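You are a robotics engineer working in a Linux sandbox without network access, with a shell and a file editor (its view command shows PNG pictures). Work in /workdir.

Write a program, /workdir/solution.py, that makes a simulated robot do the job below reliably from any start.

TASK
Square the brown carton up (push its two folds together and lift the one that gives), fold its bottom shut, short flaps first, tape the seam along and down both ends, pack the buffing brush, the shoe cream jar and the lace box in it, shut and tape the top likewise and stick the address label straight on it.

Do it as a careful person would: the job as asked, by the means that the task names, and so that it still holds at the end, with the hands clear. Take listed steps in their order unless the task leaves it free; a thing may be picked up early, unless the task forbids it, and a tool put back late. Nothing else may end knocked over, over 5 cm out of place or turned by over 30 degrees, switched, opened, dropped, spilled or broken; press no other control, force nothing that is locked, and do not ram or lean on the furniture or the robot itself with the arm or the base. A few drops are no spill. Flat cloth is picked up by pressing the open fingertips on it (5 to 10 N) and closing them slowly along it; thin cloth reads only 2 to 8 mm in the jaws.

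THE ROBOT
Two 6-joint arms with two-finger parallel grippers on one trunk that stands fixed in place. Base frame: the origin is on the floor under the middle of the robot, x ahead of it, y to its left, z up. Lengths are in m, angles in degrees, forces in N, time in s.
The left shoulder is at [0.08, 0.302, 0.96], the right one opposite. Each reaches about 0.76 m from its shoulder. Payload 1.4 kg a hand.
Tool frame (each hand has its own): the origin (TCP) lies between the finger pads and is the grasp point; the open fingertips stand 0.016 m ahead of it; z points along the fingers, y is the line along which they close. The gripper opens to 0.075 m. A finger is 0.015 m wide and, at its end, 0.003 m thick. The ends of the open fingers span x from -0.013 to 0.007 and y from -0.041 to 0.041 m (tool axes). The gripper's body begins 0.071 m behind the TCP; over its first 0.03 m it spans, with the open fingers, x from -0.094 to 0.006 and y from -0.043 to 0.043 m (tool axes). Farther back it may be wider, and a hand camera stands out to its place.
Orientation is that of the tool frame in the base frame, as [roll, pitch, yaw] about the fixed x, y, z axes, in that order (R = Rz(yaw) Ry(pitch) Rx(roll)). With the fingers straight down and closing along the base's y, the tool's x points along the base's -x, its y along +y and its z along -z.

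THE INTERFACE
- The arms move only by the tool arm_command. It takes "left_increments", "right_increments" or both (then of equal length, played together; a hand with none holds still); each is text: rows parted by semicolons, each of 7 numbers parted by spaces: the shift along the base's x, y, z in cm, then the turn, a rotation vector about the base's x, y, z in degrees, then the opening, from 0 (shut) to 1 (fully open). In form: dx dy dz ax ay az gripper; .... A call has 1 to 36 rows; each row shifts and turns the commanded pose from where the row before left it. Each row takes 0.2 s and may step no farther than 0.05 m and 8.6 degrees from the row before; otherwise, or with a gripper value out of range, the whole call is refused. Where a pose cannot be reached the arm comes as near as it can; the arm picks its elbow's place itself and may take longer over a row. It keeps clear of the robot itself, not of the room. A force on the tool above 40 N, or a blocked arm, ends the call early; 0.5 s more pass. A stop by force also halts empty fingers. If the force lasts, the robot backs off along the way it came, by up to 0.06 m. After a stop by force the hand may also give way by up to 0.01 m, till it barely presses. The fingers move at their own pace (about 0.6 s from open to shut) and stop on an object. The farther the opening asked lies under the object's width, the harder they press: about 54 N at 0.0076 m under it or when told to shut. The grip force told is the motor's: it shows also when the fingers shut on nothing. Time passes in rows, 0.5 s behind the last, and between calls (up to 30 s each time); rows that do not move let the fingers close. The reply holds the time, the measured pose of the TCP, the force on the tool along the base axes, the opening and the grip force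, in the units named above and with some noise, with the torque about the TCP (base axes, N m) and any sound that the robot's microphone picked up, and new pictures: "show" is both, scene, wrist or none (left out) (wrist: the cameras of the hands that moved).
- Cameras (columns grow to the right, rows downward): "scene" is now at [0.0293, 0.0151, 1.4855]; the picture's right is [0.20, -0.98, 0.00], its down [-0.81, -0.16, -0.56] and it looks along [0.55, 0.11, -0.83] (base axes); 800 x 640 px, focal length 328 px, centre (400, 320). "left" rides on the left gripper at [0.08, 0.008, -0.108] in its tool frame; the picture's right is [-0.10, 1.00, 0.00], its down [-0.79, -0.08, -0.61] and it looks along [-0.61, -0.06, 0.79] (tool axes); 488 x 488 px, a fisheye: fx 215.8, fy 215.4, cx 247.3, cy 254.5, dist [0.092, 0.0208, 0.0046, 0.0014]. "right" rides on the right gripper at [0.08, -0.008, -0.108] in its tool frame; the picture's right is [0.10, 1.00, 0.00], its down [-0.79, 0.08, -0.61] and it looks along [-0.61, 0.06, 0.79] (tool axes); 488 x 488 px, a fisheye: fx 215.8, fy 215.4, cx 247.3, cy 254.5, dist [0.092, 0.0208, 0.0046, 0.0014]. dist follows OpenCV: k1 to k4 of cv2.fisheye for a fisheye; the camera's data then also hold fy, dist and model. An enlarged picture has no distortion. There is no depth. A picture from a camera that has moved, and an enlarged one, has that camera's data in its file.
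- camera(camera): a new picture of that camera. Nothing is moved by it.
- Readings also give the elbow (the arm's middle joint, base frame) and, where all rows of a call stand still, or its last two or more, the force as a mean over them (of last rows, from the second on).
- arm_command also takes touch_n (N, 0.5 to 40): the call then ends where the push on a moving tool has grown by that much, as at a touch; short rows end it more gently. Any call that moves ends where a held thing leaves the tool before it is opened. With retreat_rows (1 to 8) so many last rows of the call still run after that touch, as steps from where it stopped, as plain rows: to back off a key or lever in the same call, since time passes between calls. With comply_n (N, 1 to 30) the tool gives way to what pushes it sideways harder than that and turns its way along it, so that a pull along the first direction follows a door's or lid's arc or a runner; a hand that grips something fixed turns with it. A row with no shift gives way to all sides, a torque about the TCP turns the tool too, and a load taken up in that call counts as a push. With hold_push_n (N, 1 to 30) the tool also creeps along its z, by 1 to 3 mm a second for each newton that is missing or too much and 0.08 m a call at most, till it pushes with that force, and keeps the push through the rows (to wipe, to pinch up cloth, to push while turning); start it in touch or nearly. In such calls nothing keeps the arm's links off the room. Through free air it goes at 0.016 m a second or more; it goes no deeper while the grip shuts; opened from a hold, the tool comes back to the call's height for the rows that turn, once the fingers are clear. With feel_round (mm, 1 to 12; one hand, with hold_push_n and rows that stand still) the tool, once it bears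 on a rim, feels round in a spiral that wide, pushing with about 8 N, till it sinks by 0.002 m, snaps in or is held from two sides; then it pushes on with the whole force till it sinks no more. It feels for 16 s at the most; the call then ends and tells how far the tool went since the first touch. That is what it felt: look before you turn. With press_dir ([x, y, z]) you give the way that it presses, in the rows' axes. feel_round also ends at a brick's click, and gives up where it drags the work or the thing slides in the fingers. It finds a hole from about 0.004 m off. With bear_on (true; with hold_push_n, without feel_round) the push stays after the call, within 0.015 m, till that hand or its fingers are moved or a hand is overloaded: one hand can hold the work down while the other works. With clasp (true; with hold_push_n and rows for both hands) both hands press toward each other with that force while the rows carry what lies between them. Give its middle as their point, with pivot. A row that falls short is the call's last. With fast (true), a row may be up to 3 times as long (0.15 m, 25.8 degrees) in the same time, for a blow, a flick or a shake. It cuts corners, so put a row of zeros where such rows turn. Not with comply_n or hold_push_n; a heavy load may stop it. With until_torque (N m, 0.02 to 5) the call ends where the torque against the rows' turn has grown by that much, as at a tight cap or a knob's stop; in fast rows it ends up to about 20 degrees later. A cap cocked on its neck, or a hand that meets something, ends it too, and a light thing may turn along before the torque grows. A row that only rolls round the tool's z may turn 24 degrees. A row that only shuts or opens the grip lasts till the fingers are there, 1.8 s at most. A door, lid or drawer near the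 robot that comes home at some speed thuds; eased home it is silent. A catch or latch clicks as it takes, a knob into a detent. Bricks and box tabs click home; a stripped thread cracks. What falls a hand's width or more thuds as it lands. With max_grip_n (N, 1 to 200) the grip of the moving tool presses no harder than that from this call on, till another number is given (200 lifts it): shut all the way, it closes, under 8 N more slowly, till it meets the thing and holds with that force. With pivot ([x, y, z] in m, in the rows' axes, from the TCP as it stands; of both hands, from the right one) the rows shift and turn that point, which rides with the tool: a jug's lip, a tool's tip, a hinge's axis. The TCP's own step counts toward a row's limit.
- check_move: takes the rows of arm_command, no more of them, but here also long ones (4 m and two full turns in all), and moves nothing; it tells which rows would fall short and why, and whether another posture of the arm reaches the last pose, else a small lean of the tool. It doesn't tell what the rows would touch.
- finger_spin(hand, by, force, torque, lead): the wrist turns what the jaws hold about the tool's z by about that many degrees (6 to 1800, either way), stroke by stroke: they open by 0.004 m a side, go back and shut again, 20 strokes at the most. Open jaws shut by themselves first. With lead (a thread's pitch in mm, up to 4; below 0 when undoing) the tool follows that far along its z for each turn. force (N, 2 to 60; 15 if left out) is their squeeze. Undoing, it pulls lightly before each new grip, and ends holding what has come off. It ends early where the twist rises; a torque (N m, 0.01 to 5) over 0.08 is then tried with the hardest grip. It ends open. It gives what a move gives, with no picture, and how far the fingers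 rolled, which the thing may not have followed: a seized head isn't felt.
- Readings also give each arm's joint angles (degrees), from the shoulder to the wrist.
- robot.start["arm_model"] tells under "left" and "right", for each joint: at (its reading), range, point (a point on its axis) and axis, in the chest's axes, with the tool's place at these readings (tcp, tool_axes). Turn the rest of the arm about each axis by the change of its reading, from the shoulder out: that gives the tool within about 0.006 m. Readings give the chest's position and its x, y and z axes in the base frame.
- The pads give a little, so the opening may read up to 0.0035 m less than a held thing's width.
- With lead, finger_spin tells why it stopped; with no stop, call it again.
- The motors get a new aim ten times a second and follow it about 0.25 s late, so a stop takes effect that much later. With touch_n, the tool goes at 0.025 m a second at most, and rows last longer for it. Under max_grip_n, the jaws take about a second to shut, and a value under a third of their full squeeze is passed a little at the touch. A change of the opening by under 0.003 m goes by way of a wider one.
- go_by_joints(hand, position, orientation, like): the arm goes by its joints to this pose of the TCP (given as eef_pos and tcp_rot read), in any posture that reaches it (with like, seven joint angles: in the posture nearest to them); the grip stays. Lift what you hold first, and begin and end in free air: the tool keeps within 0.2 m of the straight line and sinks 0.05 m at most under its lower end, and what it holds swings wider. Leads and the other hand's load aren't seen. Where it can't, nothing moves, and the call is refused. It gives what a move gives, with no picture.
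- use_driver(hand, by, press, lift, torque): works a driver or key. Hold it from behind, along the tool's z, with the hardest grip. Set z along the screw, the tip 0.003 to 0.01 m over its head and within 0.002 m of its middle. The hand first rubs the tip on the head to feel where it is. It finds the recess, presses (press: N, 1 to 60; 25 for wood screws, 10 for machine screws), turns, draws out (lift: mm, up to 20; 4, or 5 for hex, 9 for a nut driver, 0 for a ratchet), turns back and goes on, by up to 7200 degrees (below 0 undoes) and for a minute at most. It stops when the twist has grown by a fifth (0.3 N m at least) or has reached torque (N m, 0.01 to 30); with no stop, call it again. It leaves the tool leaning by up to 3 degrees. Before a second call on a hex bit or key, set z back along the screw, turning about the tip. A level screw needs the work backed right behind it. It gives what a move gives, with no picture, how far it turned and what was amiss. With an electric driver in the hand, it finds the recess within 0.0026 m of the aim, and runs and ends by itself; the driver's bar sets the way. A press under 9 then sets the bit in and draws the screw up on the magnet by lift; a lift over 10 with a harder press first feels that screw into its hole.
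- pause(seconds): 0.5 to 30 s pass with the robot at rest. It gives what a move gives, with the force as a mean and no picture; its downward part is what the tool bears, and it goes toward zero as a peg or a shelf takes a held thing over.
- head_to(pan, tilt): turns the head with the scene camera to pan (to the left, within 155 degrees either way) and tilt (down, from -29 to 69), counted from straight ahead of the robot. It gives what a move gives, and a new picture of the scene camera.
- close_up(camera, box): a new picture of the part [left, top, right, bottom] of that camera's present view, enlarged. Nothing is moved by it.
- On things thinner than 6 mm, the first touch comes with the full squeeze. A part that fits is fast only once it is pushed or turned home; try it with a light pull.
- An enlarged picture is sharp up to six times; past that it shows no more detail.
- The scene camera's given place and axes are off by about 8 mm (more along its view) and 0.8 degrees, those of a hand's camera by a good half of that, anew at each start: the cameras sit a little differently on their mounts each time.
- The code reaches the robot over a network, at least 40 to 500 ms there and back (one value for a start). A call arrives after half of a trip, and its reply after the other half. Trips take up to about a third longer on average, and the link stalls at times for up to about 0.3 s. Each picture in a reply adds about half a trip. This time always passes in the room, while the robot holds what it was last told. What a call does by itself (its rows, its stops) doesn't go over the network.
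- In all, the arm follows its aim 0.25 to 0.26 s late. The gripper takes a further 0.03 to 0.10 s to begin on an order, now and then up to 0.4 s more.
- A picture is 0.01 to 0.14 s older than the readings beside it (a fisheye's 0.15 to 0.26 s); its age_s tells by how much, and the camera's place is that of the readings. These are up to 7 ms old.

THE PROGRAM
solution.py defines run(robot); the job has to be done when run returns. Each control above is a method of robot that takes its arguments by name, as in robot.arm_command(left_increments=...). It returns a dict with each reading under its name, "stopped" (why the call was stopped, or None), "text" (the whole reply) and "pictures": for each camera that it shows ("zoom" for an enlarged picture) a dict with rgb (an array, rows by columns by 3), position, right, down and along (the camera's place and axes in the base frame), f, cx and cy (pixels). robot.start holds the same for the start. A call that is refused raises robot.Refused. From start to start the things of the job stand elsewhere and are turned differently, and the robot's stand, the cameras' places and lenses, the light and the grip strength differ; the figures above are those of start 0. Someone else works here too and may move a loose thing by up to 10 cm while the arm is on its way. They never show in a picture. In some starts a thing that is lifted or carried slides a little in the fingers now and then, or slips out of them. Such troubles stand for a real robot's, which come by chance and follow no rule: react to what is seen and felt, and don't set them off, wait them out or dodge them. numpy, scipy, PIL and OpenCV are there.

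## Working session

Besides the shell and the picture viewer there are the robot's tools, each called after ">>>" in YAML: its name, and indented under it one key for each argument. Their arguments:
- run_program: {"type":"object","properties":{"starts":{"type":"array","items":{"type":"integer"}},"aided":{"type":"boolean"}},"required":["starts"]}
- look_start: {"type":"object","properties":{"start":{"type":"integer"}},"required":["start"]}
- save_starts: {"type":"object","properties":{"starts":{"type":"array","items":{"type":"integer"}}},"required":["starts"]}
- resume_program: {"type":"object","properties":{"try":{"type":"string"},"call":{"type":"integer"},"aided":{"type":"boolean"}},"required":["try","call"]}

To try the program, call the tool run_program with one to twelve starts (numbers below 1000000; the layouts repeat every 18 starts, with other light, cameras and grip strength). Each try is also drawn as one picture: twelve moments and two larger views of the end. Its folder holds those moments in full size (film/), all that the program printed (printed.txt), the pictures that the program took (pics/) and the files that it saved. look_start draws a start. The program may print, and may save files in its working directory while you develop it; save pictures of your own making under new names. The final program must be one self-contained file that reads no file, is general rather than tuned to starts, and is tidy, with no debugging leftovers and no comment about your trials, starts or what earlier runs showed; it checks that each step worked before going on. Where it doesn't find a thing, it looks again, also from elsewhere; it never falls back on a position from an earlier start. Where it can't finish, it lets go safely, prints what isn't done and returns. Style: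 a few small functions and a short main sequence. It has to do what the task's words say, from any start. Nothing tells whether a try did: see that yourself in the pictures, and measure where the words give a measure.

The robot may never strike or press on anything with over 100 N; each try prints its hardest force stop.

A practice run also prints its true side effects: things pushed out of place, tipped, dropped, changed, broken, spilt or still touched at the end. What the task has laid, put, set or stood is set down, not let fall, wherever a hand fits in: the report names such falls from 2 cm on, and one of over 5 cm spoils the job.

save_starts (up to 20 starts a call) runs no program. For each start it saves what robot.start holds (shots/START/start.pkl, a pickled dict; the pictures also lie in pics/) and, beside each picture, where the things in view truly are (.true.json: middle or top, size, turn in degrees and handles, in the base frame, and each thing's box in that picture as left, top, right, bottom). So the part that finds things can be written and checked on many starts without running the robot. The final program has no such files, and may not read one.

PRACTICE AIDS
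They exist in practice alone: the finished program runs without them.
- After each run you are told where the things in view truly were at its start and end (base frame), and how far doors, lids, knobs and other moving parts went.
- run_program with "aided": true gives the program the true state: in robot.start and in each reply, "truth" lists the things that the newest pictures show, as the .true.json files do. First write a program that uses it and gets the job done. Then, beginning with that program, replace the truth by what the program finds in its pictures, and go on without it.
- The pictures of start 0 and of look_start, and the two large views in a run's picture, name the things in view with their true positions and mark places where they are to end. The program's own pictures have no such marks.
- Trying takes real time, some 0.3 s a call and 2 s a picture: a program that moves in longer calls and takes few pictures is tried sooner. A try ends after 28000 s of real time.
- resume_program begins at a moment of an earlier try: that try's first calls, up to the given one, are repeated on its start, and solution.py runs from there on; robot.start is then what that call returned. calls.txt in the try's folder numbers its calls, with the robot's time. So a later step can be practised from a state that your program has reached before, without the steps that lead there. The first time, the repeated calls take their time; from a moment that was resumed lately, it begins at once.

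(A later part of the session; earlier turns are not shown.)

```bash
cd /workdir; cat src/00_geometry.py src/10_arms.py
```

```text
"""Squares up, tapes, packs and labels a shipping carton with two arms.

Lengths are in m, angles in degrees and forces in N, all in the base frame unless said otherwise.
"""
from collections import namedtuple
from dataclasses import dataclass
from itertools import product

import cv2
import numpy as np
from scipy.optimize import least_squares
from scipy.spatial.transform import Rotation

X, Y, Z = np.eye(3)
TABLE = 0.74
SIDE = {'left': 1, 'right': -1}
OTHER = {'left': 'right', 'right': 'left'}


class Failed(Exception):
    """A step did not have the effect that it should have."""


def require(condition, complaint):
    if not condition:
        raise Failed(complaint)


# ---------------------------------------------------------------- geometry

def vec(*values):
    return np.array(values, float)


def norm(v):
    return np.linalg.norm(v, axis=-1)


def unit(v):
    return v / norm(v)


def sin(degrees):
    return np.sin(np.radians(degrees))


def cos(degrees):
    return np.cos(np.radians(degrees))


def bearing(v):
    return np.degrees(np.arctan2(v[1], v[0]))


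def wrap(degrees, period=360):
    return (degrees + period / 2) % period - period / 2


def mix(a, b, t):
    return a + (b - a) * t


def skew(v):
    return np.array([[0, -v[2], v[1]], [v[2], 0, -v[0]], [-v[1], v[0], 0]])


def rot(axis, degrees):
    """The rotation about a unit axis."""
    K = skew(axis)
    return np.eye(3) + sin(degrees) * K + (1 - cos(degrees)) * K @ K


def from_rotvec(degrees):
    return Rotation.from_rotvec(degrees, degrees=True).as_matrix()


def turn_between(start, end):
    return Rotation.from_matrix(end @ start.T).as_rotvec(degrees=True)


def frame(z, x):
    """The axes with this z and with x as near the given one as can be."""
    z = unit(z)
    x = unit(x - z * (x @ z))
    return np.column_stack([x, skew(z) @ x, z])


def aim(azimuth, dip, roll=0):
    """Tool axes that point to the azimuth and dip below level, the camera underneath at roll 0."""
    return rot(Z, azimuth) @ rot(Y, dip) @ rot(X, roll) @ frame(X, -Z)


DOWN = aim(0, 90)


# ---------------------------------------------------------------- the arms

LIMITS = np.array([[-148, 173], [-88, 118], [2, 175], [-88, 88], [2, 178], [-118, 118]], float)
STIFFNESS = vec(80, 80, 80, 10, 10, 10)             # of the motors, N m / rad
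FLEX = vec(0, 0.05, 0.05, 0.6, 1.3, 1.3)            # give that the motors don't see, degrees / N m
FRICTION = vec(0.25, 0.55, 0.6, 0.45, 0.4, 0.33)    # how far a moving joint trails its aim
TCP, TIP = np.zeros(3), vec(-0.003, 0, 0.016)       # points in the tool frame
OPENING = 0.075
READY = vec(-7, 3, 104, 73, 90, 0)                  # joint angles: over the table's near edge
ASIDE = vec(-78, 10, 96, 74, 90, 0)                 # joint angles: out of the head camera's view


def chain(hand, q):
    """Points on the six joints, their axes, and the tool's place and axes at the angles q."""
    s = SIDE[hand]
    out = vec(cos(q[0]), -s * sin(q[0]), 0)
    side = vec(-out[1], out[0], 0)

    def leaning(degrees):
        return sin(degrees) * out + cos(degrees) * Z

    shoulder = vec(0.06, 0.3 * s, 0.96) + 0.02 * out
    elbow = shoulder + 0.264 * leaning(q[1])
    wrist = elbow + 0.245 * leaning(q[1] + q[2]) + 0.06 * leaning(q[1] + q[2] - 90)
    ahead, under = leaning(sum(q[1:4])), leaning(sum(q[1:4]) + 90)
    knuckle = wrist + 0.074 * ahead
    z = sin(q[4]) * ahead - s * cos(q[4]) * side
    R = frame(z, rot(z, -s * q[5]) @ under)
    points = np.array([shoulder - 0.02 * out, shoulder, elbow, wrist, knuckle, knuckle])
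    axes = np.array([-s * Z, side, side, side, -s * under, -s * z])
    return points, axes, knuckle + R @ vec(0.044, 0, 0.1663), R


def tool_pose(hand, q):
    return chain(hand, q)[2:]


def jacobian(hand, q, at):
    """How far the tool's point `at` moves for each radian of each joint."""
    points, axes, p, R = chain(hand, q)
    return np.cross(axes, p + R @ at - points).T


def joints_for(hand, p, R):
    """The joint angles for a tool pose, or None if it is too far."""
    s = SIDE[hand]
    w = p - R @ vec(0.044, 0, 0.1663) - vec(0.06, 0.3 * s, 0.96)
    out = unit(vec(w[0], w[1], 0))
    z = R[:, 2]
    dip = bearing((z @ out, -z[2]))
    swing = np.degrees(np.arcsin(np.clip(z @ vec(-out[1], out[0], 0), -1, 1)))
    r, h = w @ out - 0.02 - 0.074 * cos(dip), w[2] + 0.074 * sin(dip)
    upper, lower = 0.264, np.hypot(0.245, 0.06)
    c = (r * r + h * h - upper ** 2 - lower ** 2) / (2 * upper * lower)
    if abs(c) > 1:
        return None
    bend = np.degrees(np.arccos(c))
    shoulder = bearing((h, r)) - bearing((upper + lower * c, lower * sin(bend)))
    elbow = bend + bearing((0.245, 0.06))
    under = -sin(dip) * out - cos(dip) * Z
    roll = bearing((under @ R[:, 0], -under @ R[:, 1]))
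    return vec(-s * bearing(w), shoulder, elbow, dip - shoulder - elbow + 90, 90 + s * swing,
               -s * roll)


def margin(hand, p, R):
    """How many degrees the joints keep from their limits at a tool pose."""
    q = joints_for(hand, p, R)
    if q is None:
        return -99
    return min(*(q - LIMITS[:, 0]), *(LIMITS[:, 1] - q), q[2] - 22)


def to(p=None, R=None, grip=None, push=None, at=None, finger=None):
    """A waypoint: the tool's point `at` (on one finger, if named) goes to p and pushes so hard.

    Whatever is left out stays as it was.
    """
    given = dict(p=p, R=R, grip=grip, push=push, at=at, finger=finger)
    return {key: value for key, value in given.items() if value is not None}


class Arm:
    """One soft arm: where it truly is, and what to tell it so that it gets and pushes somewhere."""

    def __init__(self, hand, reply):
        self.hand = hand
        self.error = np.zeros(9)            # of the readings: six joint angles and a shift
        self.bend = np.zeros(6)
        self.at, self.finger, self.load = TCP, 0, None
        self.grip = 0 if reply[hand + '_grip_force'] > 5 else reply[hand + '_finger_gap'] / OPENING
        self.read(reply)
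        self.told = self.reading
        self.rest()

    def read(self, reply):
        turned = Rotation.from_euler('xyz', reply[self.hand + '_tcp_rot'], degrees=True)
        self.reading = np.array(reply[self.hand + '_eef_pos']), turned.as_matrix()
        q = joints_for(self.hand, *self.reading)
        self.read_q = np.delete(reply[self.hand + '_joint angles'], 2) if q is None else q
        self.true_q = self.read_q + self.error[:6] + self.bend
        self.true_p, self.true_R = self.pose(self.true_q)
        self.gap = reply[self.hand + '_finger_gap']

    def pose(self, q):
        p, R = tool_pose(self.hand, q)
        return p + self.error[6:], R

    def rest(self):
        """Takes the place where the arm is as its aim."""
        self.p, self.R, self.q = self.now(), self.true_R, self.true_q
        self.push, self.bias, self.way = np.zeros(3), np.zeros(6), np.zeros(6)

    def point(self):
        return self.at + Y * self.finger * self.grip * OPENING / 2

    def now(self):
        return self.true_p + self.true_R @ self.point()

    def lag(self):
        return self.p - self.now()

    def use(self, at=None, finger=None):
        """Makes another point of the tool the one that is steered."""
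        old = self.point()
        if at is not None:
            self.at, self.finger = at, 0
        if finger is not None:
            self.finger = finger
        self.p = self.p + self.R @ (self.point() - old)

    def solve(self, p, R):
        q = joints_for(self.hand, p - R @ self.point() - self.error[6:], R)
        require(q is not None, f'the {self.hand} arm cannot reach so far')
        return q

    def stiffness(self):
        J = jacobian(self.hand, self.q, self.point())
        return np.linalg.inv(J @ (J / STIFFNESS).T)

    def command(self):
        """The pose and opening to ask for, allowing for friction, load and the push."""
        q = self.solve(self.p, self.R)
        self.way = np.where(abs(q - self.q) > 0.03, np.sign(q - self.q), self.way)
        self.q = q
        torque = jacobian(self.hand, q, self.point()).T @ self.push
        if self.load is not None:
            weight, centre = self.load
            torque += jacobian(self.hand, q, centre)[2] * weight
        self.bend = -FLEX * torque
        asked = (q - self.error[:6] - self.bend + self.bias + self.way * FRICTION
                 + np.degrees(torque / STIFFNESS))
        asked = np.clip(asked, LIMITS[:, 0] + 0.3, LIMITS[:, 1] - 0.3)
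        return (*tool_pose(self.hand, asked), min(self.grip, 1))

    def correct(self):
        """Shifts the command by what the joints have fallen short."""
        short = self.q - self.true_q
        reverses = (abs(short) > 0.12) & (short * self.way < 0)
        self.bias = self.bias + 0.8 * short + 0.6 * reverses * self.way * FRICTION
        self.way = np.where(reverses, -self.way, self.way)
        return self.command()


class Bot:
    """Both arms and the cameras."""

    def __init__(self, robot):
        self.robot = robot
        self.reply = robot.pause(seconds=0.5)
        self.arms = {hand: Arm(hand, self.reply) for hand in SIDE}
        self.left, self.right = self.arms.values()
        self.mounts = {camera: np.zeros(6) for camera in ('scene', *SIDE)}
        self.overview = None

    def go(self, left=None, right=None, speed=0.2, spin=50, **options):
        """Takes one or both hands through a waypoint or a list of them, in step."""
        paths = {hand: [path] if isinstance(path, dict) else path
                 for hand, path in zip(SIDE, (left, right)) if path is not None}
        rows = {hand: [] for hand in paths}
        for i in range(max(map(len, paths.values()))):
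            legs = {hand: self.leg(hand, path[i] if i < len(path) else {})
                    for hand, path in paths.items()}
            count = max(max(norm(new.p - old.p) / (0.2 * speed),
                            norm(turn_between(old.R, new.R)) / (0.2 * spin),
                            norm(new.push - old.push) / 3,
                            6 * abs((new.grip - old.grip) * self.arms[hand].finger))
                        for hand, (old, new) in legs.items())
            for t, hand in product(np.linspace(0, 1, int(count) + 2)[1:], legs):
                arm, (old, new) = self.arms[hand], legs[hand]
                arm.R = from_rotvec(turn_between(old.R, new.R) * t) @ old.R
                arm.p, arm.grip = mix(old.p, new.p, t), mix(old.grip, new.grip, t)
                arm.push = mix(old.push, new.push, t)
                rows[hand].append(arm.command())
        self.send(rows, **options)

    def leg(self, hand, waypoint):
        arm = self.arms[hand]
        arm.use(waypoint.get('at'), waypoint.get('finger'))
        old = Aim(arm.p, arm.R, arm.grip, arm.push)
        return old, old._replace(**{key: waypoint[key] for key in Aim._fields if key in waypoint})

    def move(self, hand, *path, **options):
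        self.go(**{hand: list(path)}, **options)

    def together(self, pose, *steps, **options):
        """Takes both hands through the waypoints that pose(hand, *step) gives."""
        self.go(*([pose(hand, *step) for step in steps] for hand in SIDE), **options)

    def travel(self, left=None, right=None):
        """Takes free hands to a waypoint, or to joint angles, by turning each joint evenly."""
        legs = {}
        for arm, goal in zip(self.arms.values(), (left, right)):
            if isinstance(goal, dict):
                arm.use(goal.get('at'), goal.get('finger'))
                arm.grip = goal.get('grip', arm.grip)
                goal = arm.solve(goal['p'], goal['R'])
            if goal is not None:
                legs[arm] = arm.q, goal
        count = max(abs(end - start).max() for start, end in legs.values()) / 11
        rows = {arm.hand: [] for arm in legs}
        for t, arm in product(np.linspace(0, 1, int(count) + 2)[1:], legs):
            p, arm.R = arm.pose(mix(*legs[arm], t))
            arm.p, arm.push = p + arm.R @ arm.point(), np.zeros(3)
            rows[arm.hand].append(arm.command())
        self.send(rows)

    def settle(self, *hands, tries=1, within=0.0012):
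        """Brings free hands nearer to their aims."""
        for _ in range(tries):
            rows = {hand: [self.arms[hand].correct()] for hand in hands or SIDE
                    if norm(self.arms[hand].lag()) > within}
            if rows:
                self.send(rows)

    def send(self, rows, **options):
        lines = {hand: [] for hand in rows}
        for commands in zip(*rows.values()):
            steps = [np.r_[100 * (p - self.arms[hand].told[0]),
                           turn_between(self.arms[hand].told[1], R)]
                     for hand, (p, R, _) in zip(rows, commands)]
            parts = 1 + int(max(max(norm(step[:3]) / 4.9, norm(step[3:]) / 8.5) for step in steps))
            for hand, step, (p, R, grip) in zip(rows, steps, commands):
                lines[hand] += [' '.join(f'{x:.4f}' for x in (*step / parts, grip))] * parts
                self.arms[hand].told = p, R
        for i in range(0, len(lines[hand]), 36):
            texts = {hand + '_increments': ';'.join(lines[hand][i:i + 36]) for hand in lines}
            self.take(self.robot.arm_command(**texts, **options))

    def take(self, reply):
        self.reply = reply
        for arm in self.arms.values():
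            arm.read(reply)
        if reply['stopped'] or 'out of reach' in reply['text']:
            for arm in self.arms.values():
                arm.told = arm.reading
                arm.rest()
            raise Failed(reply['stopped'] or 'a pose was out of reach')

    def pause(self, seconds):
        self.take(self.robot.pause(seconds=seconds))

    def heard(self, sound):
        lines = self.reply['text'].split('\n')
        return any(line.startswith('heard') and sound in line for line in lines)

    def view(self, picture, camera):
        if camera == 'scene':
            return View(picture).mounted(self.mounts[camera])
        arm = self.arms[camera]
        view = View(picture).carried(arm.reading, (arm.true_p, arm.true_R))
        return view.mounted(self.mounts[camera])

    def look(self, point, radius):
        """An enlarged picture of a place, from the head."""
        width, height = self.overview.size
        half = np.clip(self.overview.f * radius / norm(point - self.overview.position), 54, 300)
        half = vec(half * width / height, half)
        middle = np.clip(self.overview.project(point), half, vec(width, height) - half)
        box = [int(x) for x in (*(middle - half), *(middle + half))]
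        return self.view(self.robot.close_up(camera='scene', box=box)['pictures']['zoom'], 'scene')

    def look_from(self, hand):
        return self.view(self.robot.camera(camera=hand)['pictures'][hand], hand)


Aim = namedtuple('Aim', 'p R grip push')
FREE = np.zeros(3)
```

```bash
cd /workdir; cat src/20_cameras.py src/30_find.py
```

```text
# ---------------------------------------------------------------- the cameras

POSTURES = [(56, 35, 104, -10, 138, -96), (25, 3, 124, 7, 127, -99), (-6, 1, 126, 6, 57, -59),
            (-19, 27, 93, 65, 17, -92), (28, 31, 61, 74, 81, -63), (24, 4, 99, 65, 95, -34),
            (53, 56, 49, 61, 148, 23), (42, 28, 79, 62, 99, 106), (40, 13, 121, 3, 128, 95),
            (14, 22, 142, -57, 72, 62), (22, 29, 108, 2, 54, 102), (13, 0, 118, 40, 46, 98),
            (-30, 14, 136, 28, 19, 77), (21, 45, 76, 46, 30, 31)]
FINGERS_IN_PICTURE = np.array([(170, 205), (200, 205), (205, 345), (300, 345), (300, 205),
                               (340, 205), (430, 300), (430, 488), (70, 488), (70, 300)])


class View:
    """A picture with its camera's place and lens."""

    def __init__(self, picture, position=None, axes=None):
        self.picture, self.rgb, self.f = picture, picture['rgb'], picture['f']
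        self.size = self.rgb.shape[1::-1]
        self.position = np.array(picture['position']) if position is None else position
        given = np.column_stack([picture[axis] for axis in ('right', 'down', 'along')])
        self.axes = given if axes is None else axes
        self.centre = vec(picture['cx'], picture['cy']) - 0.5
        self.scale = vec(self.f, picture.get('fy', self.f))
        self.fisheye = [*picture['dist'][::-1], 1] if 'dist' in picture else None

    def carried(self, old, new):
        """The view with the hand that carries the camera at a new pose in place of the old."""
        turn = new[1] @ old[1].T
        return View(self.picture, new[0] + turn @ (self.position - old[0]), turn @ self.axes)

    def mounted(self, error):
        """The view corrected by a shift and a turn of the camera on its mount."""
        return View(self.picture, self.position + self.axes @ error[:3],
                    self.axes @ from_rotvec(error[3:6]))

    def project(self, points):
        d = (points - self.position) @ self.axes
        if self.fisheye is None:
            return self.centre + self.scale * d[..., :2] / d[..., 2:]
        r = norm(d[..., :2])[..., None] + 1e-12
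        angle = np.arctan2(r, d[..., 2:])
        angle = angle * np.polyval(self.fisheye, angle ** 2)
        return self.centre + self.scale * angle * d[..., :2] / r

    def rays(self, pixels):
        """Unit directions of pixels, in the camera's axes."""
        d = (pixels - self.centre) / self.scale
        r = norm(d)[..., None] + 1e-9
        angle = np.arctan(r)
        if self.fisheye is not None:
            grid = np.linspace(0, 1.4, 400)
            angle = np.interp(r, grid * np.polyval(self.fisheye, grid ** 2), grid)
        return np.concatenate([np.sin(angle) * d / r, np.cos(angle)], -1)


def features(view):
    grey = cv2.cvtColor(view.rgb, cv2.COLOR_RGB2GRAY)
    mask = None
    if view.fisheye is not None:
        mask = cv2.circle(np.zeros_like(grey), tuple(map(int, view.centre)), 262, 255, -1)
        cv2.fillPoly(mask, [FINGERS_IN_PICTURE], 0)
    sift = cv2.SIFT_create(1300, contrastThreshold=0.015, enable_precise_upscale=True)
    points, looks = sift.detectAndCompute(grey, mask)
    return view.rays(np.array([p.pt for p in points])), np.sqrt(looks / looks.sum(1)[:, None])


def ray_miss(baseline, a, b):
    """The angle in radians by which two rays fail to meet."""
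    na, nb = np.cross(baseline, a), np.cross(baseline, b)
    return (na * b).sum(-1) / np.sqrt((na ** 2).sum(-1) + (nb ** 2).sum(-1) + 1e-12)


def shared_features(views):
    """Rows of two view numbers and the two rays to a feature that both views show."""
    found, rows = [features(view) for view in views], []
    for i, j in zip(*np.tril_indices(len(views), -1)):
        baseline = views[j].position - views[i].position
        likeness = found[i][1] @ found[j][1].T
        own, best = np.arange(len(likeness)), likeness.argmax(1)
        first, mutual = likeness[own, best], likeness.argmax(0)[best] == own
        likeness[own, best] = 0
        clear = mutual & (1 - first < 0.64 * (1 - likeness.max(1)))
        a, b = found[i][0][clear], found[j][0][best[clear]]
        near = abs(ray_miss(baseline, a @ views[i].axes.T, b @ views[j].axes.T)) < 0.2
        a, b = a[near], b[near]
        if len(a) < 12 or norm(baseline) < 0.02:
            continue
        _, good = cv2.findEssentialMat(a[:, :2] / a[:, 2:], b[:, :2] / b[:, 2:], np.eye(3),
                                       cv2.RANSAC, 0.999, 0.006)
        if good is not None and good.sum() >= 12:
            kept = np.flatnonzero(good)
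            rows += [(i, j, *a[k], *b[k]) for k in kept[::1 + len(kept) // 60]]
    require(len(rows) > 300, 'the cameras see too little in common')
    return np.array(rows)


def camera_errors(shots):
    """The errors of mounts and joint readings that make all pictures agree, and the points seen.

    A shot is a camera's name, the joint readings of its arm and its view.
    """
    rows = shared_features([view for _, _, view in shots])
    i, j = rows[:, :2].astype(int).T
    of_hand = [0.004] * 3 + [0.4] * 3 + [0.5, 0.5, 0.5, 3, 3, 4, 0.012, 0.012, 0.006]
    spread = np.r_[[0.008] * 3, [0.8] * 3, of_hand, of_hand]
    read = [None if q is None else tool_pose(camera, q) for camera, q, _ in shots]

    def named(x):
        return dict(zip(('scene', *SIDE), np.split(x * spread, [6, 21])))

    def rays(x):
        errors, views = named(x), []
        for (camera, q, view), pose in zip(shots, read):
            if q is not None:
                p, R = tool_pose(camera, q + errors[camera][6:12])
                view = view.carried(pose, (p + errors[camera][12:], R))
            views.append(view.mounted(errors[camera]))
        places, axes = np.array([v.position for v in views]), np.array([v.axes for v in views])
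        return (places[j] - places[i], np.einsum('nij,nj->ni', axes[i], rows[:, 2:5]),
                np.einsum('nij,nj->ni', axes[j], rows[:, 5:]), places[i])

    def misfit(x, scale):
        miss = ray_miss(*rays(x)[:3]) / scale
        return np.r_[0.5 * np.sign(miss) * np.sqrt(np.log1p(miss ** 2)), x]

    x = np.zeros(len(spread))
    for scale in (0.05, 0.015, 0.005, 0.0025):
        x = least_squares(misfit, x, args=(scale,), max_nfev=8, ftol=1e-4).x
    baseline, a, b, origin = rays(x)
    miss, normal = abs(ray_miss(baseline, a, b)), np.cross(a, b)
    require(np.median(miss) < 0.005, 'the pictures do not agree')
    depth = (np.cross(baseline, b) * normal).sum(1) / ((normal ** 2).sum(1) + 1e-12)
    return named(x), (origin + a * depth[:, None])[(miss < 0.004) & (norm(normal) > 0.25)]


def calibrate(bot):
    """Finds the errors of cameras and arms from pictures of the table. Gives the points seen."""
    bot.travel(READY, READY)
    bot.travel(ASIDE, ASIDE)
    bot.overview = View(bot.robot.head_to(pan=0, tilt=57)['pictures']['scene'])
    views = [bot.overview, bot.look(vec(0.75, -0.04, 0.85), 0.22),
             *(bot.look(vec(0.48, y, TABLE), 0.22) for y in (-0.15, 0.2))]
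    shots = [('scene', None, View(view.picture)) for view in views]
    for hand, arm in bot.arms.items():
        bot.travel(**{hand: READY})
        for posture in POSTURES:
            bot.travel(**{hand: vec(*posture)})
            bot.pause(0.5)
            shots.append((hand, arm.read_q, View(bot.robot.camera(camera=hand)['pictures'][hand])))
        bot.travel(**{hand: READY})
        bot.travel(**{hand: ASIDE})
    errors, points = camera_errors(shots)
    correct(bot, errors)
    return points


def correct(bot, errors):
    """Adds errors of the mounts, and for the hands of their arms' readings, to those known."""
    for camera, error in errors.items():
        bot.mounts[camera] = bot.mounts[camera] + error[:6]
    for hand, arm in bot.arms.items():
        arm.error = arm.error + errors[hand][6:]
        arm.read(bot.reply)
        arm.p, arm.R, arm.q = arm.now(), arm.true_R, arm.true_q



# ---------------------------------------------------------------- finding things

def block(length, width, low, high, x=0, y=0):
    return np.array(list(product(x + length * vec(-0.5, 0, 0.5), y + width * vec(-0.5, 0, 0.5),
                                 (low, high))))


def disc(radius, low, high, x=0, y=0):
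    return np.array([(x + radius * cos(a), y + radius * sin(a), z)
                     for a in range(0, 360, 15) for z in (low, high)])


class Place(namedtuple('Place', 'x y yaw z', defaults=[0])):
    """Level axes on the table, or z above it."""

    @property
    def axes(self):
        return rot(Z, self.yaw)

    def placed(self, points):
        return vec(self.x, self.y, TABLE + self.z) + points @ self.axes.T

    def at(self, x=0, y=0, z=0):
        return self.placed(vec(x, y, z))

    def own(self, points):
        return (points - self.at()) @ self.axes

    def towards(self, other, t):
        return Place(*mix(vec(*self), vec(*other), t))

    def near(self, other, distance, degrees):
        return norm(self.own(other.at())[:2]) < distance and abs(self.yaw - other.yaw) < degrees


@dataclass(eq=False)
class Thing:
    name: str
    colour: str
    period: int         # it looks the same after a turn by so much
    parts: list         # convex, and all of that colour
    bulk: list          # blocks that hold all of it


FLAT = Thing('flat carton', 'card', 180, [block(0.254, 0.366, 0.004, 0.0125)],
             [block(0.254, 0.37, 0, 0.0125)])
BRUSH = Thing('buffing brush', 'card', 180, [block(0.117, 0.039, 0.018, 0.033)],
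              [block(0.12, 0.042, 0, 0.034)])
JAR = Thing('shoe cream jar', 'lid', 10, [disc(0.0255, 0.028, 0.041)],
            [block(0.048, 0.048, 0, 0.041)])
LACES = Thing('lace box', 'yellow', 180, [block(0.085, 0.045, 0, 0.024)],
              [block(0.085, 0.045, 0, 0.024)])
LABEL = Thing('address label', 'white', 180, [block(0.114, 0.076, 0.075, 0.075)],
              [block(0.118, 0.12, 0, 0.075, 0.026)])
GUN = Thing('tape gun', 'red', 360, [disc(0.0365, 0.0555, 0.0555, 0.037, 0.0095),
                                     block(0.128, 0.019, 0.014, 0.044, -0.086, -0.018)],
            [block(0.108, 0.108, 0, 0.058, 0.037, 0.0085), block(0.13, 0.024, 0, 0.046, -0.087, -0.018),
             block(0.08, 0.06, 0, 0.058, 0.115, -0.035)])
ROLL = disc(0.054, 0.007, 0.055, 0.037, 0.0085)

HALF_LENGTH, HALF_WIDTH = 0.1136, 0.0785        # of the carton's outside
LONG_HINGE, SHORT_HINGE, FLAP = 0.0765, 0.1117, 0.0765
OPEN_END, SHUT_END = 0.127, 0.055               # how far these are from the walls' middle
BOTTOM_UP, UPRIGHT = 0.1765, 0.1025             # how high the upper hinges then are


def lying(far_end, lean):
    """The carton on its side, open towards the robot, its short walls leaning to the left."""
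    body = block(OPEN_END + far_end, 2 * HALF_LENGTH, 0, 2 * HALF_WIDTH, (far_end - OPEN_END) / 2)
    return [body + np.outer(body[:, 2], vec(0, sin(lean), cos(lean) - 1)) - Y * HALF_WIDTH * sin(lean)]


def standing(hinge, *folds):
    """The standing carton with its near, far, right and left upper flap folded in so far."""
    parts = [block(2 * HALF_WIDTH, 2 * HALF_LENGTH, 0, hinge + 0.002)]
    for fold, turn in zip(folds, (0, 180, 90, 270)):
        out, half = (SHORT_HINGE, LONG_HINGE) if turn % 180 else (LONG_HINGE, SHORT_HINGE)
        flap = block(0.004, 2 * half, 0, FLAP) @ rot(Y, fold).T + vec(-out, 0, hinge)
        parts.append(flap @ rot(Z, turn).T)
    return parts


def table_blue(view):
    r, g, b = cv2.split(np.float32(view.rgb))
    bluish = (b > 1.15 * r) & (b > 1.02 * g) & (g > 1.05 * r) & (g > 40)
    require(bluish.sum() > 500, 'the table is not in view')
    return np.median(view.rgb[bluish], 0)


def filled(outlines, shape):
    mask = np.zeros(shape, np.uint8)
    for outline in outlines:
        cv2.fillConvexPoly(mask, cv2.convexHull(np.int32(outline * 16)), 1, shift=4)
    return mask


def climb(score, start, steps, rounds=5):
    """Goes uphill from the start, one number or two at a time, in ever shorter steps."""
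    x, best = vec(*start), score(vec(*start))
    single = np.diag(steps)[np.flatnonzero(steps)]
    moves = [*single, *(a + s * b for i, a in enumerate(single[:3]) for b in single[:i]
                        for s in (1, -1))]
    for scale in 0.5 ** np.arange(rounds):
        better = True
        while better:
            better = False
            for move, sign in product(moves, (scale, -scale)):
                while (value := score(x + sign * move)) > best:
                    x, best, better = x + sign * move, value, True
    return x


class Sight:
    """The colours in a view, with the table's blue as the measure of the light."""

    def __init__(self, view, blue=None):
        self.view = view
        blue = table_blue(view) if blue is None else blue
        rgb = cv2.GaussianBlur(view.rgb, (0, 0), 0.8)
        balanced = np.float32(rgb * vec(0.8, 1, 1.2) / blue)
        hue, sat, value = cv2.split(cv2.cvtColor(balanced, cv2.COLOR_RGB2HSV))
        hue = wrap(hue - 60) + 60
        table = (hue > 170) & (sat > 0.12) & (value > 0.4) & (rgb.min(2) < 225)
        white = (sat < 0.25) & (value > 1.4) & ~table
        card = (hue > 22) & (hue < 48) & (sat > 0.2) & (sat < 0.6) & (value > 0.25)
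        tape = (hue > 20) & (hue < 42) & (sat > 0.58)
        red = (abs(hue) < 11) & (sat > 0.35)
        masks = dict(table=table, white=white, card=card, tape=tape, red=red, carton=card | tape,
                     lid=(hue > 11) & (hue < 28) & (sat > 0.4),
                     yellow=(hue > 39) & (hue < 70) & (sat > 0.2) | white)
        self.masks = {name: np.float32(mask) for name, mask in masks.items()}

    def table_top(self):
        """A mask of the table top with all that is on it."""
        blue = cv2.erode(np.uint8(self.masks['table']), np.ones((7, 7)))
        patches = cv2.connectedComponents(blue)[1]
        sizes = np.bincount(patches[patches > 0], minlength=2)
        large = np.argwhere((sizes > 0.1 * sizes.max())[patches])[:, ::-1]
        require(len(large), 'the table is not in view')
        return np.float32(cv2.dilate(filled([large], blue.shape), np.ones((7, 7))))

    def from_above(self, image, height, cell=0.004):
        """An image redrawn as the plan of a level plane, and the place of each cell."""
        x, y = np.meshgrid(np.arange(0.1, 0.9, cell), np.arange(-0.75, 0.75, cell), indexing='ij')
        points = np.dstack([x, y, np.full_like(x, TABLE + height)])
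        pixels = np.float32(self.view.project(points))
        pixels[(points - self.view.position) @ self.view.axes[:, 2] < 0.02] = -1
        return cv2.remap(image, pixels, None, cv2.INTER_LINEAR), points

    def table_edges(self):
        """The x of the table's near edge and the y of its right and its left edge."""
        plan, points = self.from_above(self.table_top(), 0)
        x, y = points[plan > 0.5][:, :2].T
        beside = y[abs(x - 0.48) < 0.02]
        return x[abs(y) < 0.2].min() + 0.008, beside.min(), beside.max()

    def search(self, thing, around=None, cell=0.004):
        """Where the thing's outline best matches a patch of its colour that stands alone."""
        evidence = self.masks[thing.colour] * self.table_top() - 0.8 * self.masks['table']
        plan, points = self.from_above(evidence, np.mean([p[:, 2].max() for p in thing.parts]), cell)
        likely = 1 if around is None else norm(around.own(points)[..., :2]) < 0.2
        reach = int(norm(np.vstack(thing.parts)[:, :2]).max() / cell) + 6
        found = []
        for yaw in range(-thing.period // 2, thing.period // 2, 10):
            outlines = [(part @ rot(Z, yaw).T)[:, 1::-1] / cell + reach for part in thing.parts]
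            inside = filled(outlines, (2 * reach + 1,) * 2)
            rim = cv2.dilate(inside, np.ones((9, 9))) - cv2.dilate(inside, np.ones((3, 3)))
            kernel = inside / inside.sum() - 0.7 * rim / rim.sum()
            score = likely * cv2.filter2D(plan, -1, kernel, borderType=cv2.BORDER_CONSTANT)
            found.append((score.max(), Place(*points.reshape(-1, 3)[score.argmax(), :2], yaw)))
        return max(found)[1]

    def covered(self, image, parts):
        """The sum of an image over the outline of convex parts, and that outline's area."""
        outlines = [self.view.project(part) for part in parts]
        corners = np.vstack(outlines)
        low, high = np.int32(np.clip([corners.min(0), corners.max(0) + 2], 0, self.view.size))
        patch = image[low[1]:high[1], low[0]:high[0]]
        if not patch.size:
            return 0, 1
        mask = filled([outline - low for outline in outlines], patch.shape)
        area = cv2.countNonZero(mask)
        return cv2.mean(patch, mask)[0] * area, max(area, 1)

    def share(self, colour, parts):
        return np.divide(*self.covered(self.masks[colour], parts))

    def fit(self, colour, shape, start, steps, spread=np.inf):
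        """The numbers for which a shape covers most of its colour and least of the table."""
        evidence = self.masks[colour] - self.masks['table']
        weight = 0.004 * self.covered(evidence, shape(vec(*start)))[1]
        return climb(lambda x: (self.covered(evidence, shape(x))[0]
                                - weight * np.sum(((x - start) / spread) ** 2)), start, steps)

    def locate(self, thing, around=None):
        """The thing's place, or None if it doesn't show."""
        def shape(x):
            return [Place(*x).placed(part) for part in thing.parts]

        x = self.fit(thing.colour, shape, self.search(thing, around)[:3], (0.006, 0.006, 4))
        if self.share(thing.colour, shape(x)) < 0.65 or self.share('table', shape(x)) > 0.1:
            return None
        return Place(x[0], x[1], wrap(x[2], thing.period))
```

```bash
cd /workdir; cat src/40_job.py
```

```text
# ---------------------------------------------------------------- the state of the job

def hand_balls(hand, p, R, grip):
    """Rows of x, y, z and radius that together fill a hand and its forearm."""
    half = grip * OPENING / 2
    balls = [(x, s * (half + y), z, r) for s in (1, -1) for x, y, z, r in (
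        (-0.003, 0.002, 0.01, 0.006), (-0.03, 0.008, -0.025, 0.012),
        (-0.075, 0.016, -0.058, 0.014), (-0.006, 0.016, -0.058, 0.014))]
    balls += [(x, y, -0.086, 0.017) for x in (-0.08, -0.044, -0.008) for y in (-0.028, 0.028)]
    balls += [(-0.044, 0, -0.125, 0.035), (-0.044, 0, -0.166, 0.045), (0.08, 0, -0.108, 0.02)]
    balls = np.array(balls)
    balls[:, :3] = p + balls[:, :3] @ R.T
    elbow, wrist = chain(hand, joints_for(hand, p, R))[0][2:4]
    return np.vstack([balls, (*wrist, 0.045), (*mix(wrist, elbow, 0.3), 0.04)])


def distance(points, place, blocks):
    """How far each point is from blocks that stand at a place; below zero inside of them."""
    own = place.own(points)
    beyond = np.array([np.maximum(b.min(0) - own, own - b.max(0)) for b in blocks])
    return (norm(np.maximum(beyond, 0)) + np.minimum(beyond.max(-1), 0)).min(0)


class Job:
    """The robot, and what it knows of the table and the things on it."""

    def __init__(self, robot):
        self.bot = Bot(robot)
        self.blue = None
        self.front = self.right_edge = self.left_edge = None
        self.places, self.held = {}, {}
        self.gun_home = self.gun_stand = self.flat_spot = self.turning_spot = None
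        self.carton = None          # at the height of its upper hinges, if it stands
        self.turns = 0              # how many quarter turns it has been tipped
        self.folds = [0, 0, 0, 0]

    def sight(self, point, radius):
        return Sight(self.bot.look(point, radius), self.blue)

    def free_hands(self):
        return [hand for hand, arm in self.bot.arms.items()
                if hand not in self.held and not arm.push.any()]

    def whole_table(self):
        """A sight of all the table, with the free hands out of the way."""
        free = self.free_hands()
        for posture in (READY, ASIDE):
            self.bot.travel(**{hand: posture for hand in free})
        sight = self.sight(vec(0.45, 0, TABLE), 0.62)
        self.bot.travel(**{hand: READY for hand in free})
        return sight

    def find(self, thing):
        """Looks for a thing where it was, then all over the table, and then from the hands."""
        last = self.places.get(thing)
        place = last and self.sight(last.at(), 0.25).locate(thing, last)
        place = place or self.whole_table().locate(thing)
        for hand in self.free_hands():
            place = place or Sight(self.bot.look_from(hand)).locate(thing)
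        require(place, f'the {thing.name} is not to be found')
        self.places[thing] = place
        return place

    def carton_parts(self, x):
        if self.turns % 2:
            parts = standing(self.carton.z, *x[3:])
        else:
            parts = lying(SHUT_END if self.turns else OPEN_END, x[3])
        return [Place(*x[:3]).placed(part) for part in parts]

    def see_carton(self):
        """Finds the squared carton, and keeps how far it leans or its flaps are folded."""
        angles = vec(*self.folds) if self.turns % 2 else vec(0)
        steps = (0.012, 0.012, 4, *(4 * (angles < 60)))
        spread = (np.inf,) * 3 + ((6,) * 4 if self.turns % 2 else (40,))
        for radius in (0.2, 0.32):
            sight = self.sight(self.carton._replace(z=0.09).at(), radius)
            x = sight.fit('carton', self.carton_parts, (*self.carton[:3], *angles), steps, spread)
            parts = self.carton_parts(x)
            if sight.share('carton', parts) > 0.35 and sight.share('table', parts) < 0.04:
                self.carton = Place(*x[:3], self.carton.z)
                return sight, x[3:]
        raise Failed('the carton does not look as it should')

    def ease(self, hand, waypoints, but=None):
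        """The least room at the waypoints: for the joints in degrees, for the hand in 2 mm."""
        least = 30
        for w in waypoints:
            p = w['p'] - w['R'] @ w.get('at', TCP)
            least = min(least, margin(hand, p, w['R']))
            if least > 0:
                balls = hand_balls(hand, p, w['R'], w.get('grip', 1))
                gaps = [distance(balls[:, :3], place, thing.bulk) - balls[:, 3]
                        for thing, place in self.places.items() if thing is not but]
                gaps.append(balls[:, 2] - balls[:, 3] - TABLE + 0.015)
                least = min(least, max(500 * np.min(gaps), 0.1))
        return least


def survey(job):
    """Calibrates, finds all things and plans where to work."""
    bot = job.bot
    points = calibrate(bot)
    job.blue = table_blue(bot.overview)
    flat = job.sight(vec(0.45, 0, TABLE), 0.45).locate(FLAT)
    require(flat, 'the flat carton is not to be found')
    own = flat.own(points) - Z * FLAT.bulk[0][:, 2].max()
    on_flat = (abs(own) < (0.12, 0.18, 0.025)).all(1)
    if on_flat.sum() > 10:
        rise = -np.median(own[on_flat, 2])
        correct(bot, dict(scene=np.r_[bot.overview.axes[2] * rise, 0, 0, 0],
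                          **{hand: np.r_[np.zeros(14), rise] for hand in SIDE}))
    sight = job.sight(vec(0.45, 0, TABLE), 0.62)
    job.front, job.right_edge, job.left_edge = sight.table_edges()
    for thing in (FLAT, GUN, JAR, BRUSH, LACES, LABEL):
        job.places[thing] = sight.locate(thing)
        job.find(thing)
    x = max(0.40, job.front + 0.10)
    job.gun_home = job.places[GUN]
    job.gun_stand = Place(0.495, max(job.right_edge + 0.075, -0.48), -105)
    job.flat_spot = Place(x, max(job.gun_stand.y + 0.385, min(job.places[LABEL].y - 0.3, -0.05)), 0)
    job.turning_spot = Place(x, -0.035, 0)
    bot.travel(READY, READY)


# ---------------------------------------------------------------- picking and placing

# The tool's place and axes in the thing's axes, the thing's width there, its weight and the squeeze.
Grasp = namedtuple('Grasp', 'hand p R width weight squeeze')


def holding(grasp, place, up=0, grip=None):
    return to(place.placed(grasp.p) + Z * up, place.axes @ grasp.R, grip, at=TCP)


def opened(grasp, room=0.026):
    return min((grasp.width + room) / OPENING, 1)


def easiest(job, thing, grasps, *places):
    """The grasp that leaves most room at these places, and how much."""
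    rated = [(job.ease(g.hand, [holding(g, place, up, opened(g)) for place in places
                                for up in (0, 0.08)], but=thing), g) for g in grasps]
    return max(rated, key=lambda pair: pair[0])[::-1]


def look_down(job, hand, thing):
    """Finds a thing with the camera of the hand that hovers over it, or else from the head."""
    job.bot.settle(hand)
    job.bot.pause(0.5)
    place = Sight(job.bot.look_from(hand)).locate(thing, job.places[thing])
    job.places[thing] = place or job.find(thing)
    return job.places[thing]


def pick(job, thing, grasps, *goals):
    """Takes a thing up from the table, by a grasp that also suits the places where it is to go."""
    bot = job.bot
    for _ in range(4):
        expected = job.places[thing]
        grasp, ease = easiest(job, thing, grasps, expected, *goals)
        require(ease > 0, f'the {thing.name} is out of reach')
        hand, arm = grasp.hand, bot.arms[grasp.hand]
        bot.travel(**{hand: holding(grasp, expected, 0.11, opened(grasp))})
        bot.move(hand, holding(grasp, expected, 0.06))
        place = look_down(job, hand, thing)
        place = place._replace(yaw=expected.yaw + wrap(place.yaw - expected.yaw, thing.period))
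        if place.near(expected, 0.015, 10) and norm(arm.now() - place.placed(grasp.p)) < 0.09:
            break
        bot.move(hand, to(arm.p + Z * 0.05 * (arm.p[2] < 0.9)))
    else:
        raise Failed(f'the {thing.name} does not stay where it is')
    bot.move(hand, holding(grasp, place, 0.045), holding(grasp, place), speed=0.08)
    bot.settle(hand)
    bot.move(hand, to(grip=0), max_grip_n=grasp.squeeze)
    bot.pause(0.6)
    require(abs(arm.gap - grasp.width) < 0.006, f'the {thing.name} is not between the fingers')
    job.held[hand] = thing, grasp, job.places.pop(thing)._replace(yaw=place.yaw)
    arm.load = grasp.weight, grasp.R.T @ (vec(0.02 * (thing is GUN), 0, 0.025) - grasp.p)
    bot.move(hand, holding(grasp, place, 0.09), speed=0.1)
    check_hold(job, hand)
    return grasp


def check_hold(job, hand):
    thing, grasp, _ = job.held[hand]
    require(job.bot.arms[hand].gap > grasp.width / 2, f'the {thing.name} has slipped out')


def release(job, hand, room):
    grasp = job.held.pop(hand)[1]
    job.bot.arms[hand].load = None
    job.bot.move(hand, to(grip=opened(grasp, room), push=FREE), max_grip_n=200)


def put(job, hand, place):
    """Sets the held thing down on the table."""
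    bot, (thing, grasp, _) = job.bot, job.held[hand]
    bot.move(hand, holding(grasp, place, 0.09), holding(grasp, place, 0.02))
    bot.settle(hand)
    check_hold(job, hand)
    bot.arms[hand].load = None
    bot.move(hand, holding(grasp, place, -0.002), speed=0.04)
    job.places[thing] = place
    release(job, hand, 0.026)
    bot.move(hand, holding(grasp, place, 0.1), speed=0.12)


def shift(job, thing, grasps, goal):
    put(job, pick(job, thing, grasps, goal).hand, goal)


def gun_grasp(way, tilt):
    """On the gun's handle, with the hand's camera towards the roll (1) or away from it (-1)."""
    return Grasp('right', vec(-0.047, -0.018, 0.027), frame(vec(sin(tilt), 0, -cos(tilt)), X * way),
                 0.022, 3.5, 200)


CARRYING, TAPING = gun_grasp(-1, 15), gun_grasp(1, 10)


def slanted(hand, pitch, roll=0):
    """Tool axes that point down and close across the carton, leaning away from its walls."""
    return rot(Y, -roll) @ rot(X, -SIDE[hand] * pitch) @ frame(-Z, Y * SIDE[hand])


# Where the hand lets go in the carton, how it leans, and where and how wide it holds the thing.
Berth = namedtuple('Berth', 'hand x y pitch roll along height width')
BERTHS = {BRUSH: Berth('left', 0.043, 0, 0, 22, 0, 0.021, 0.042),
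          JAR: Berth('right', -0.008, 0.022, 12, 0, 0, 0.024, 0.05),
          LACES: Berth('left', -0.008, -0.035, 20, 0, 0.023, 0.021, 0.045)}


def grasps_of(thing):
    b = BERTHS[thing]
    return [Grasp(b.hand, rot(Z, turn) @ vec(0, b.along, b.height),
                  rot(Z, turn) @ slanted(b.hand, b.pitch), b.width, 0.7, 20)
            for turn in (range(0, 360, 15) if thing is JAR else (90, 270))]


def room_for(job, thing, place):
    """How far a thing at that place is from the work, the table's edges and the other things."""
    outline = place.placed(thing.bulk[0])
    x, y = outline[:, :2].T
    gaps = [abs(y) - 0.3, distance(outline, job.gun_stand, GUN.bulk) - 0.01]
    if place != job.places[thing]:
        gaps += [x - job.front - 0.01, y - job.right_edge - 0.01, job.left_edge - 0.01 - y]
        gaps += [distance(outline, at, other.bulk) - 0.01 for other, at in job.places.items()
                 if other is not thing]
    return np.min(gaps)


def make_room(job, thing):
    """Moves a thing to a free spot if it lies where the carton or the gun will need to be."""
    here = job.places[thing]
    if room_for(job, thing, here) >= 0:
        return
    turns = (0,) if thing is JAR else (-60, -30, 0, 30, 60, 90)
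    spots = [Place(x, y * SIDE[BERTHS[thing].hand], here.yaw + turn) for x, y, turn in product(
        np.arange(0.25, 0.6, 0.015), np.arange(0.33, 0.64, 0.015), turns)]
    rated = sorted((min(room_for(job, thing, spot), 0.025) - 0.05 * norm(spot.at() - here.at()),
                    spot) for spot in spots)
    for _, spot in rated[::-1]:
        if room_for(job, thing, spot) < -0.008:
            continue
        if easiest(job, thing, grasps_of(thing), here, spot)[1] > 3:
            return shift(job, thing, grasps_of(thing), spot)


def move_gun(job, goal):
    shift(job, GUN, [CARRYING], goal)
    job.bot.travel(right=READY)
    require(job.find(GUN).near(goal, 0.02, 10), 'the tape gun is not where it was put')


def pack(job, thing):
    """Lays a thing on the floor of the upright carton."""
    bot, b = job.bot, BERTHS[thing]
    hand, arm = b.hand, bot.arms[b.hand]
    pick(job, thing, grasps_of(thing))
    bot.move(hand, to(arm.p + Z * 0.06))
    job.see_carton()

    def at(x, y, z, pitch, roll):
        return to(job.carton._replace(z=z).at(x, y), job.carton.axes @ slanted(hand, pitch, roll))

    floor = 0.0077 + b.height + 0.004 * (b.roll > 0)
    way = [at(-0.01, 0, 0.225, b.pitch + 18, 22),
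           at(0.4 * b.x, 0.5 * b.y, 0.16, b.pitch + 6, 10 + 0.3 * b.roll),
           at(0.8 * b.x, b.y, 0.11, b.pitch, 0.7 * b.roll),
           at(b.x, b.y, floor + 0.02, b.pitch, b.roll)]
    beside = to(vec(0.36, 0.24 * SIDE[hand], 0.97), way[0]['R'])
    bot.move(hand, beside, way[0])
    bot.settle(hand)
    check_hold(job, hand)
    bot.move(hand, *way[1:], speed=0.08)
    bot.settle(hand)
    bot.move(hand, at(b.x, b.y, floor - 0.003, b.pitch, b.roll), speed=0.04)
    require(arm.lag()[2] > -0.015, f'the {thing.name} does not get down to the floor')
    release(job, hand, 0.008)
    bot.move(hand, *way[::-1], beside, speed=0.1)
    bot.travel(**{hand: READY})
```

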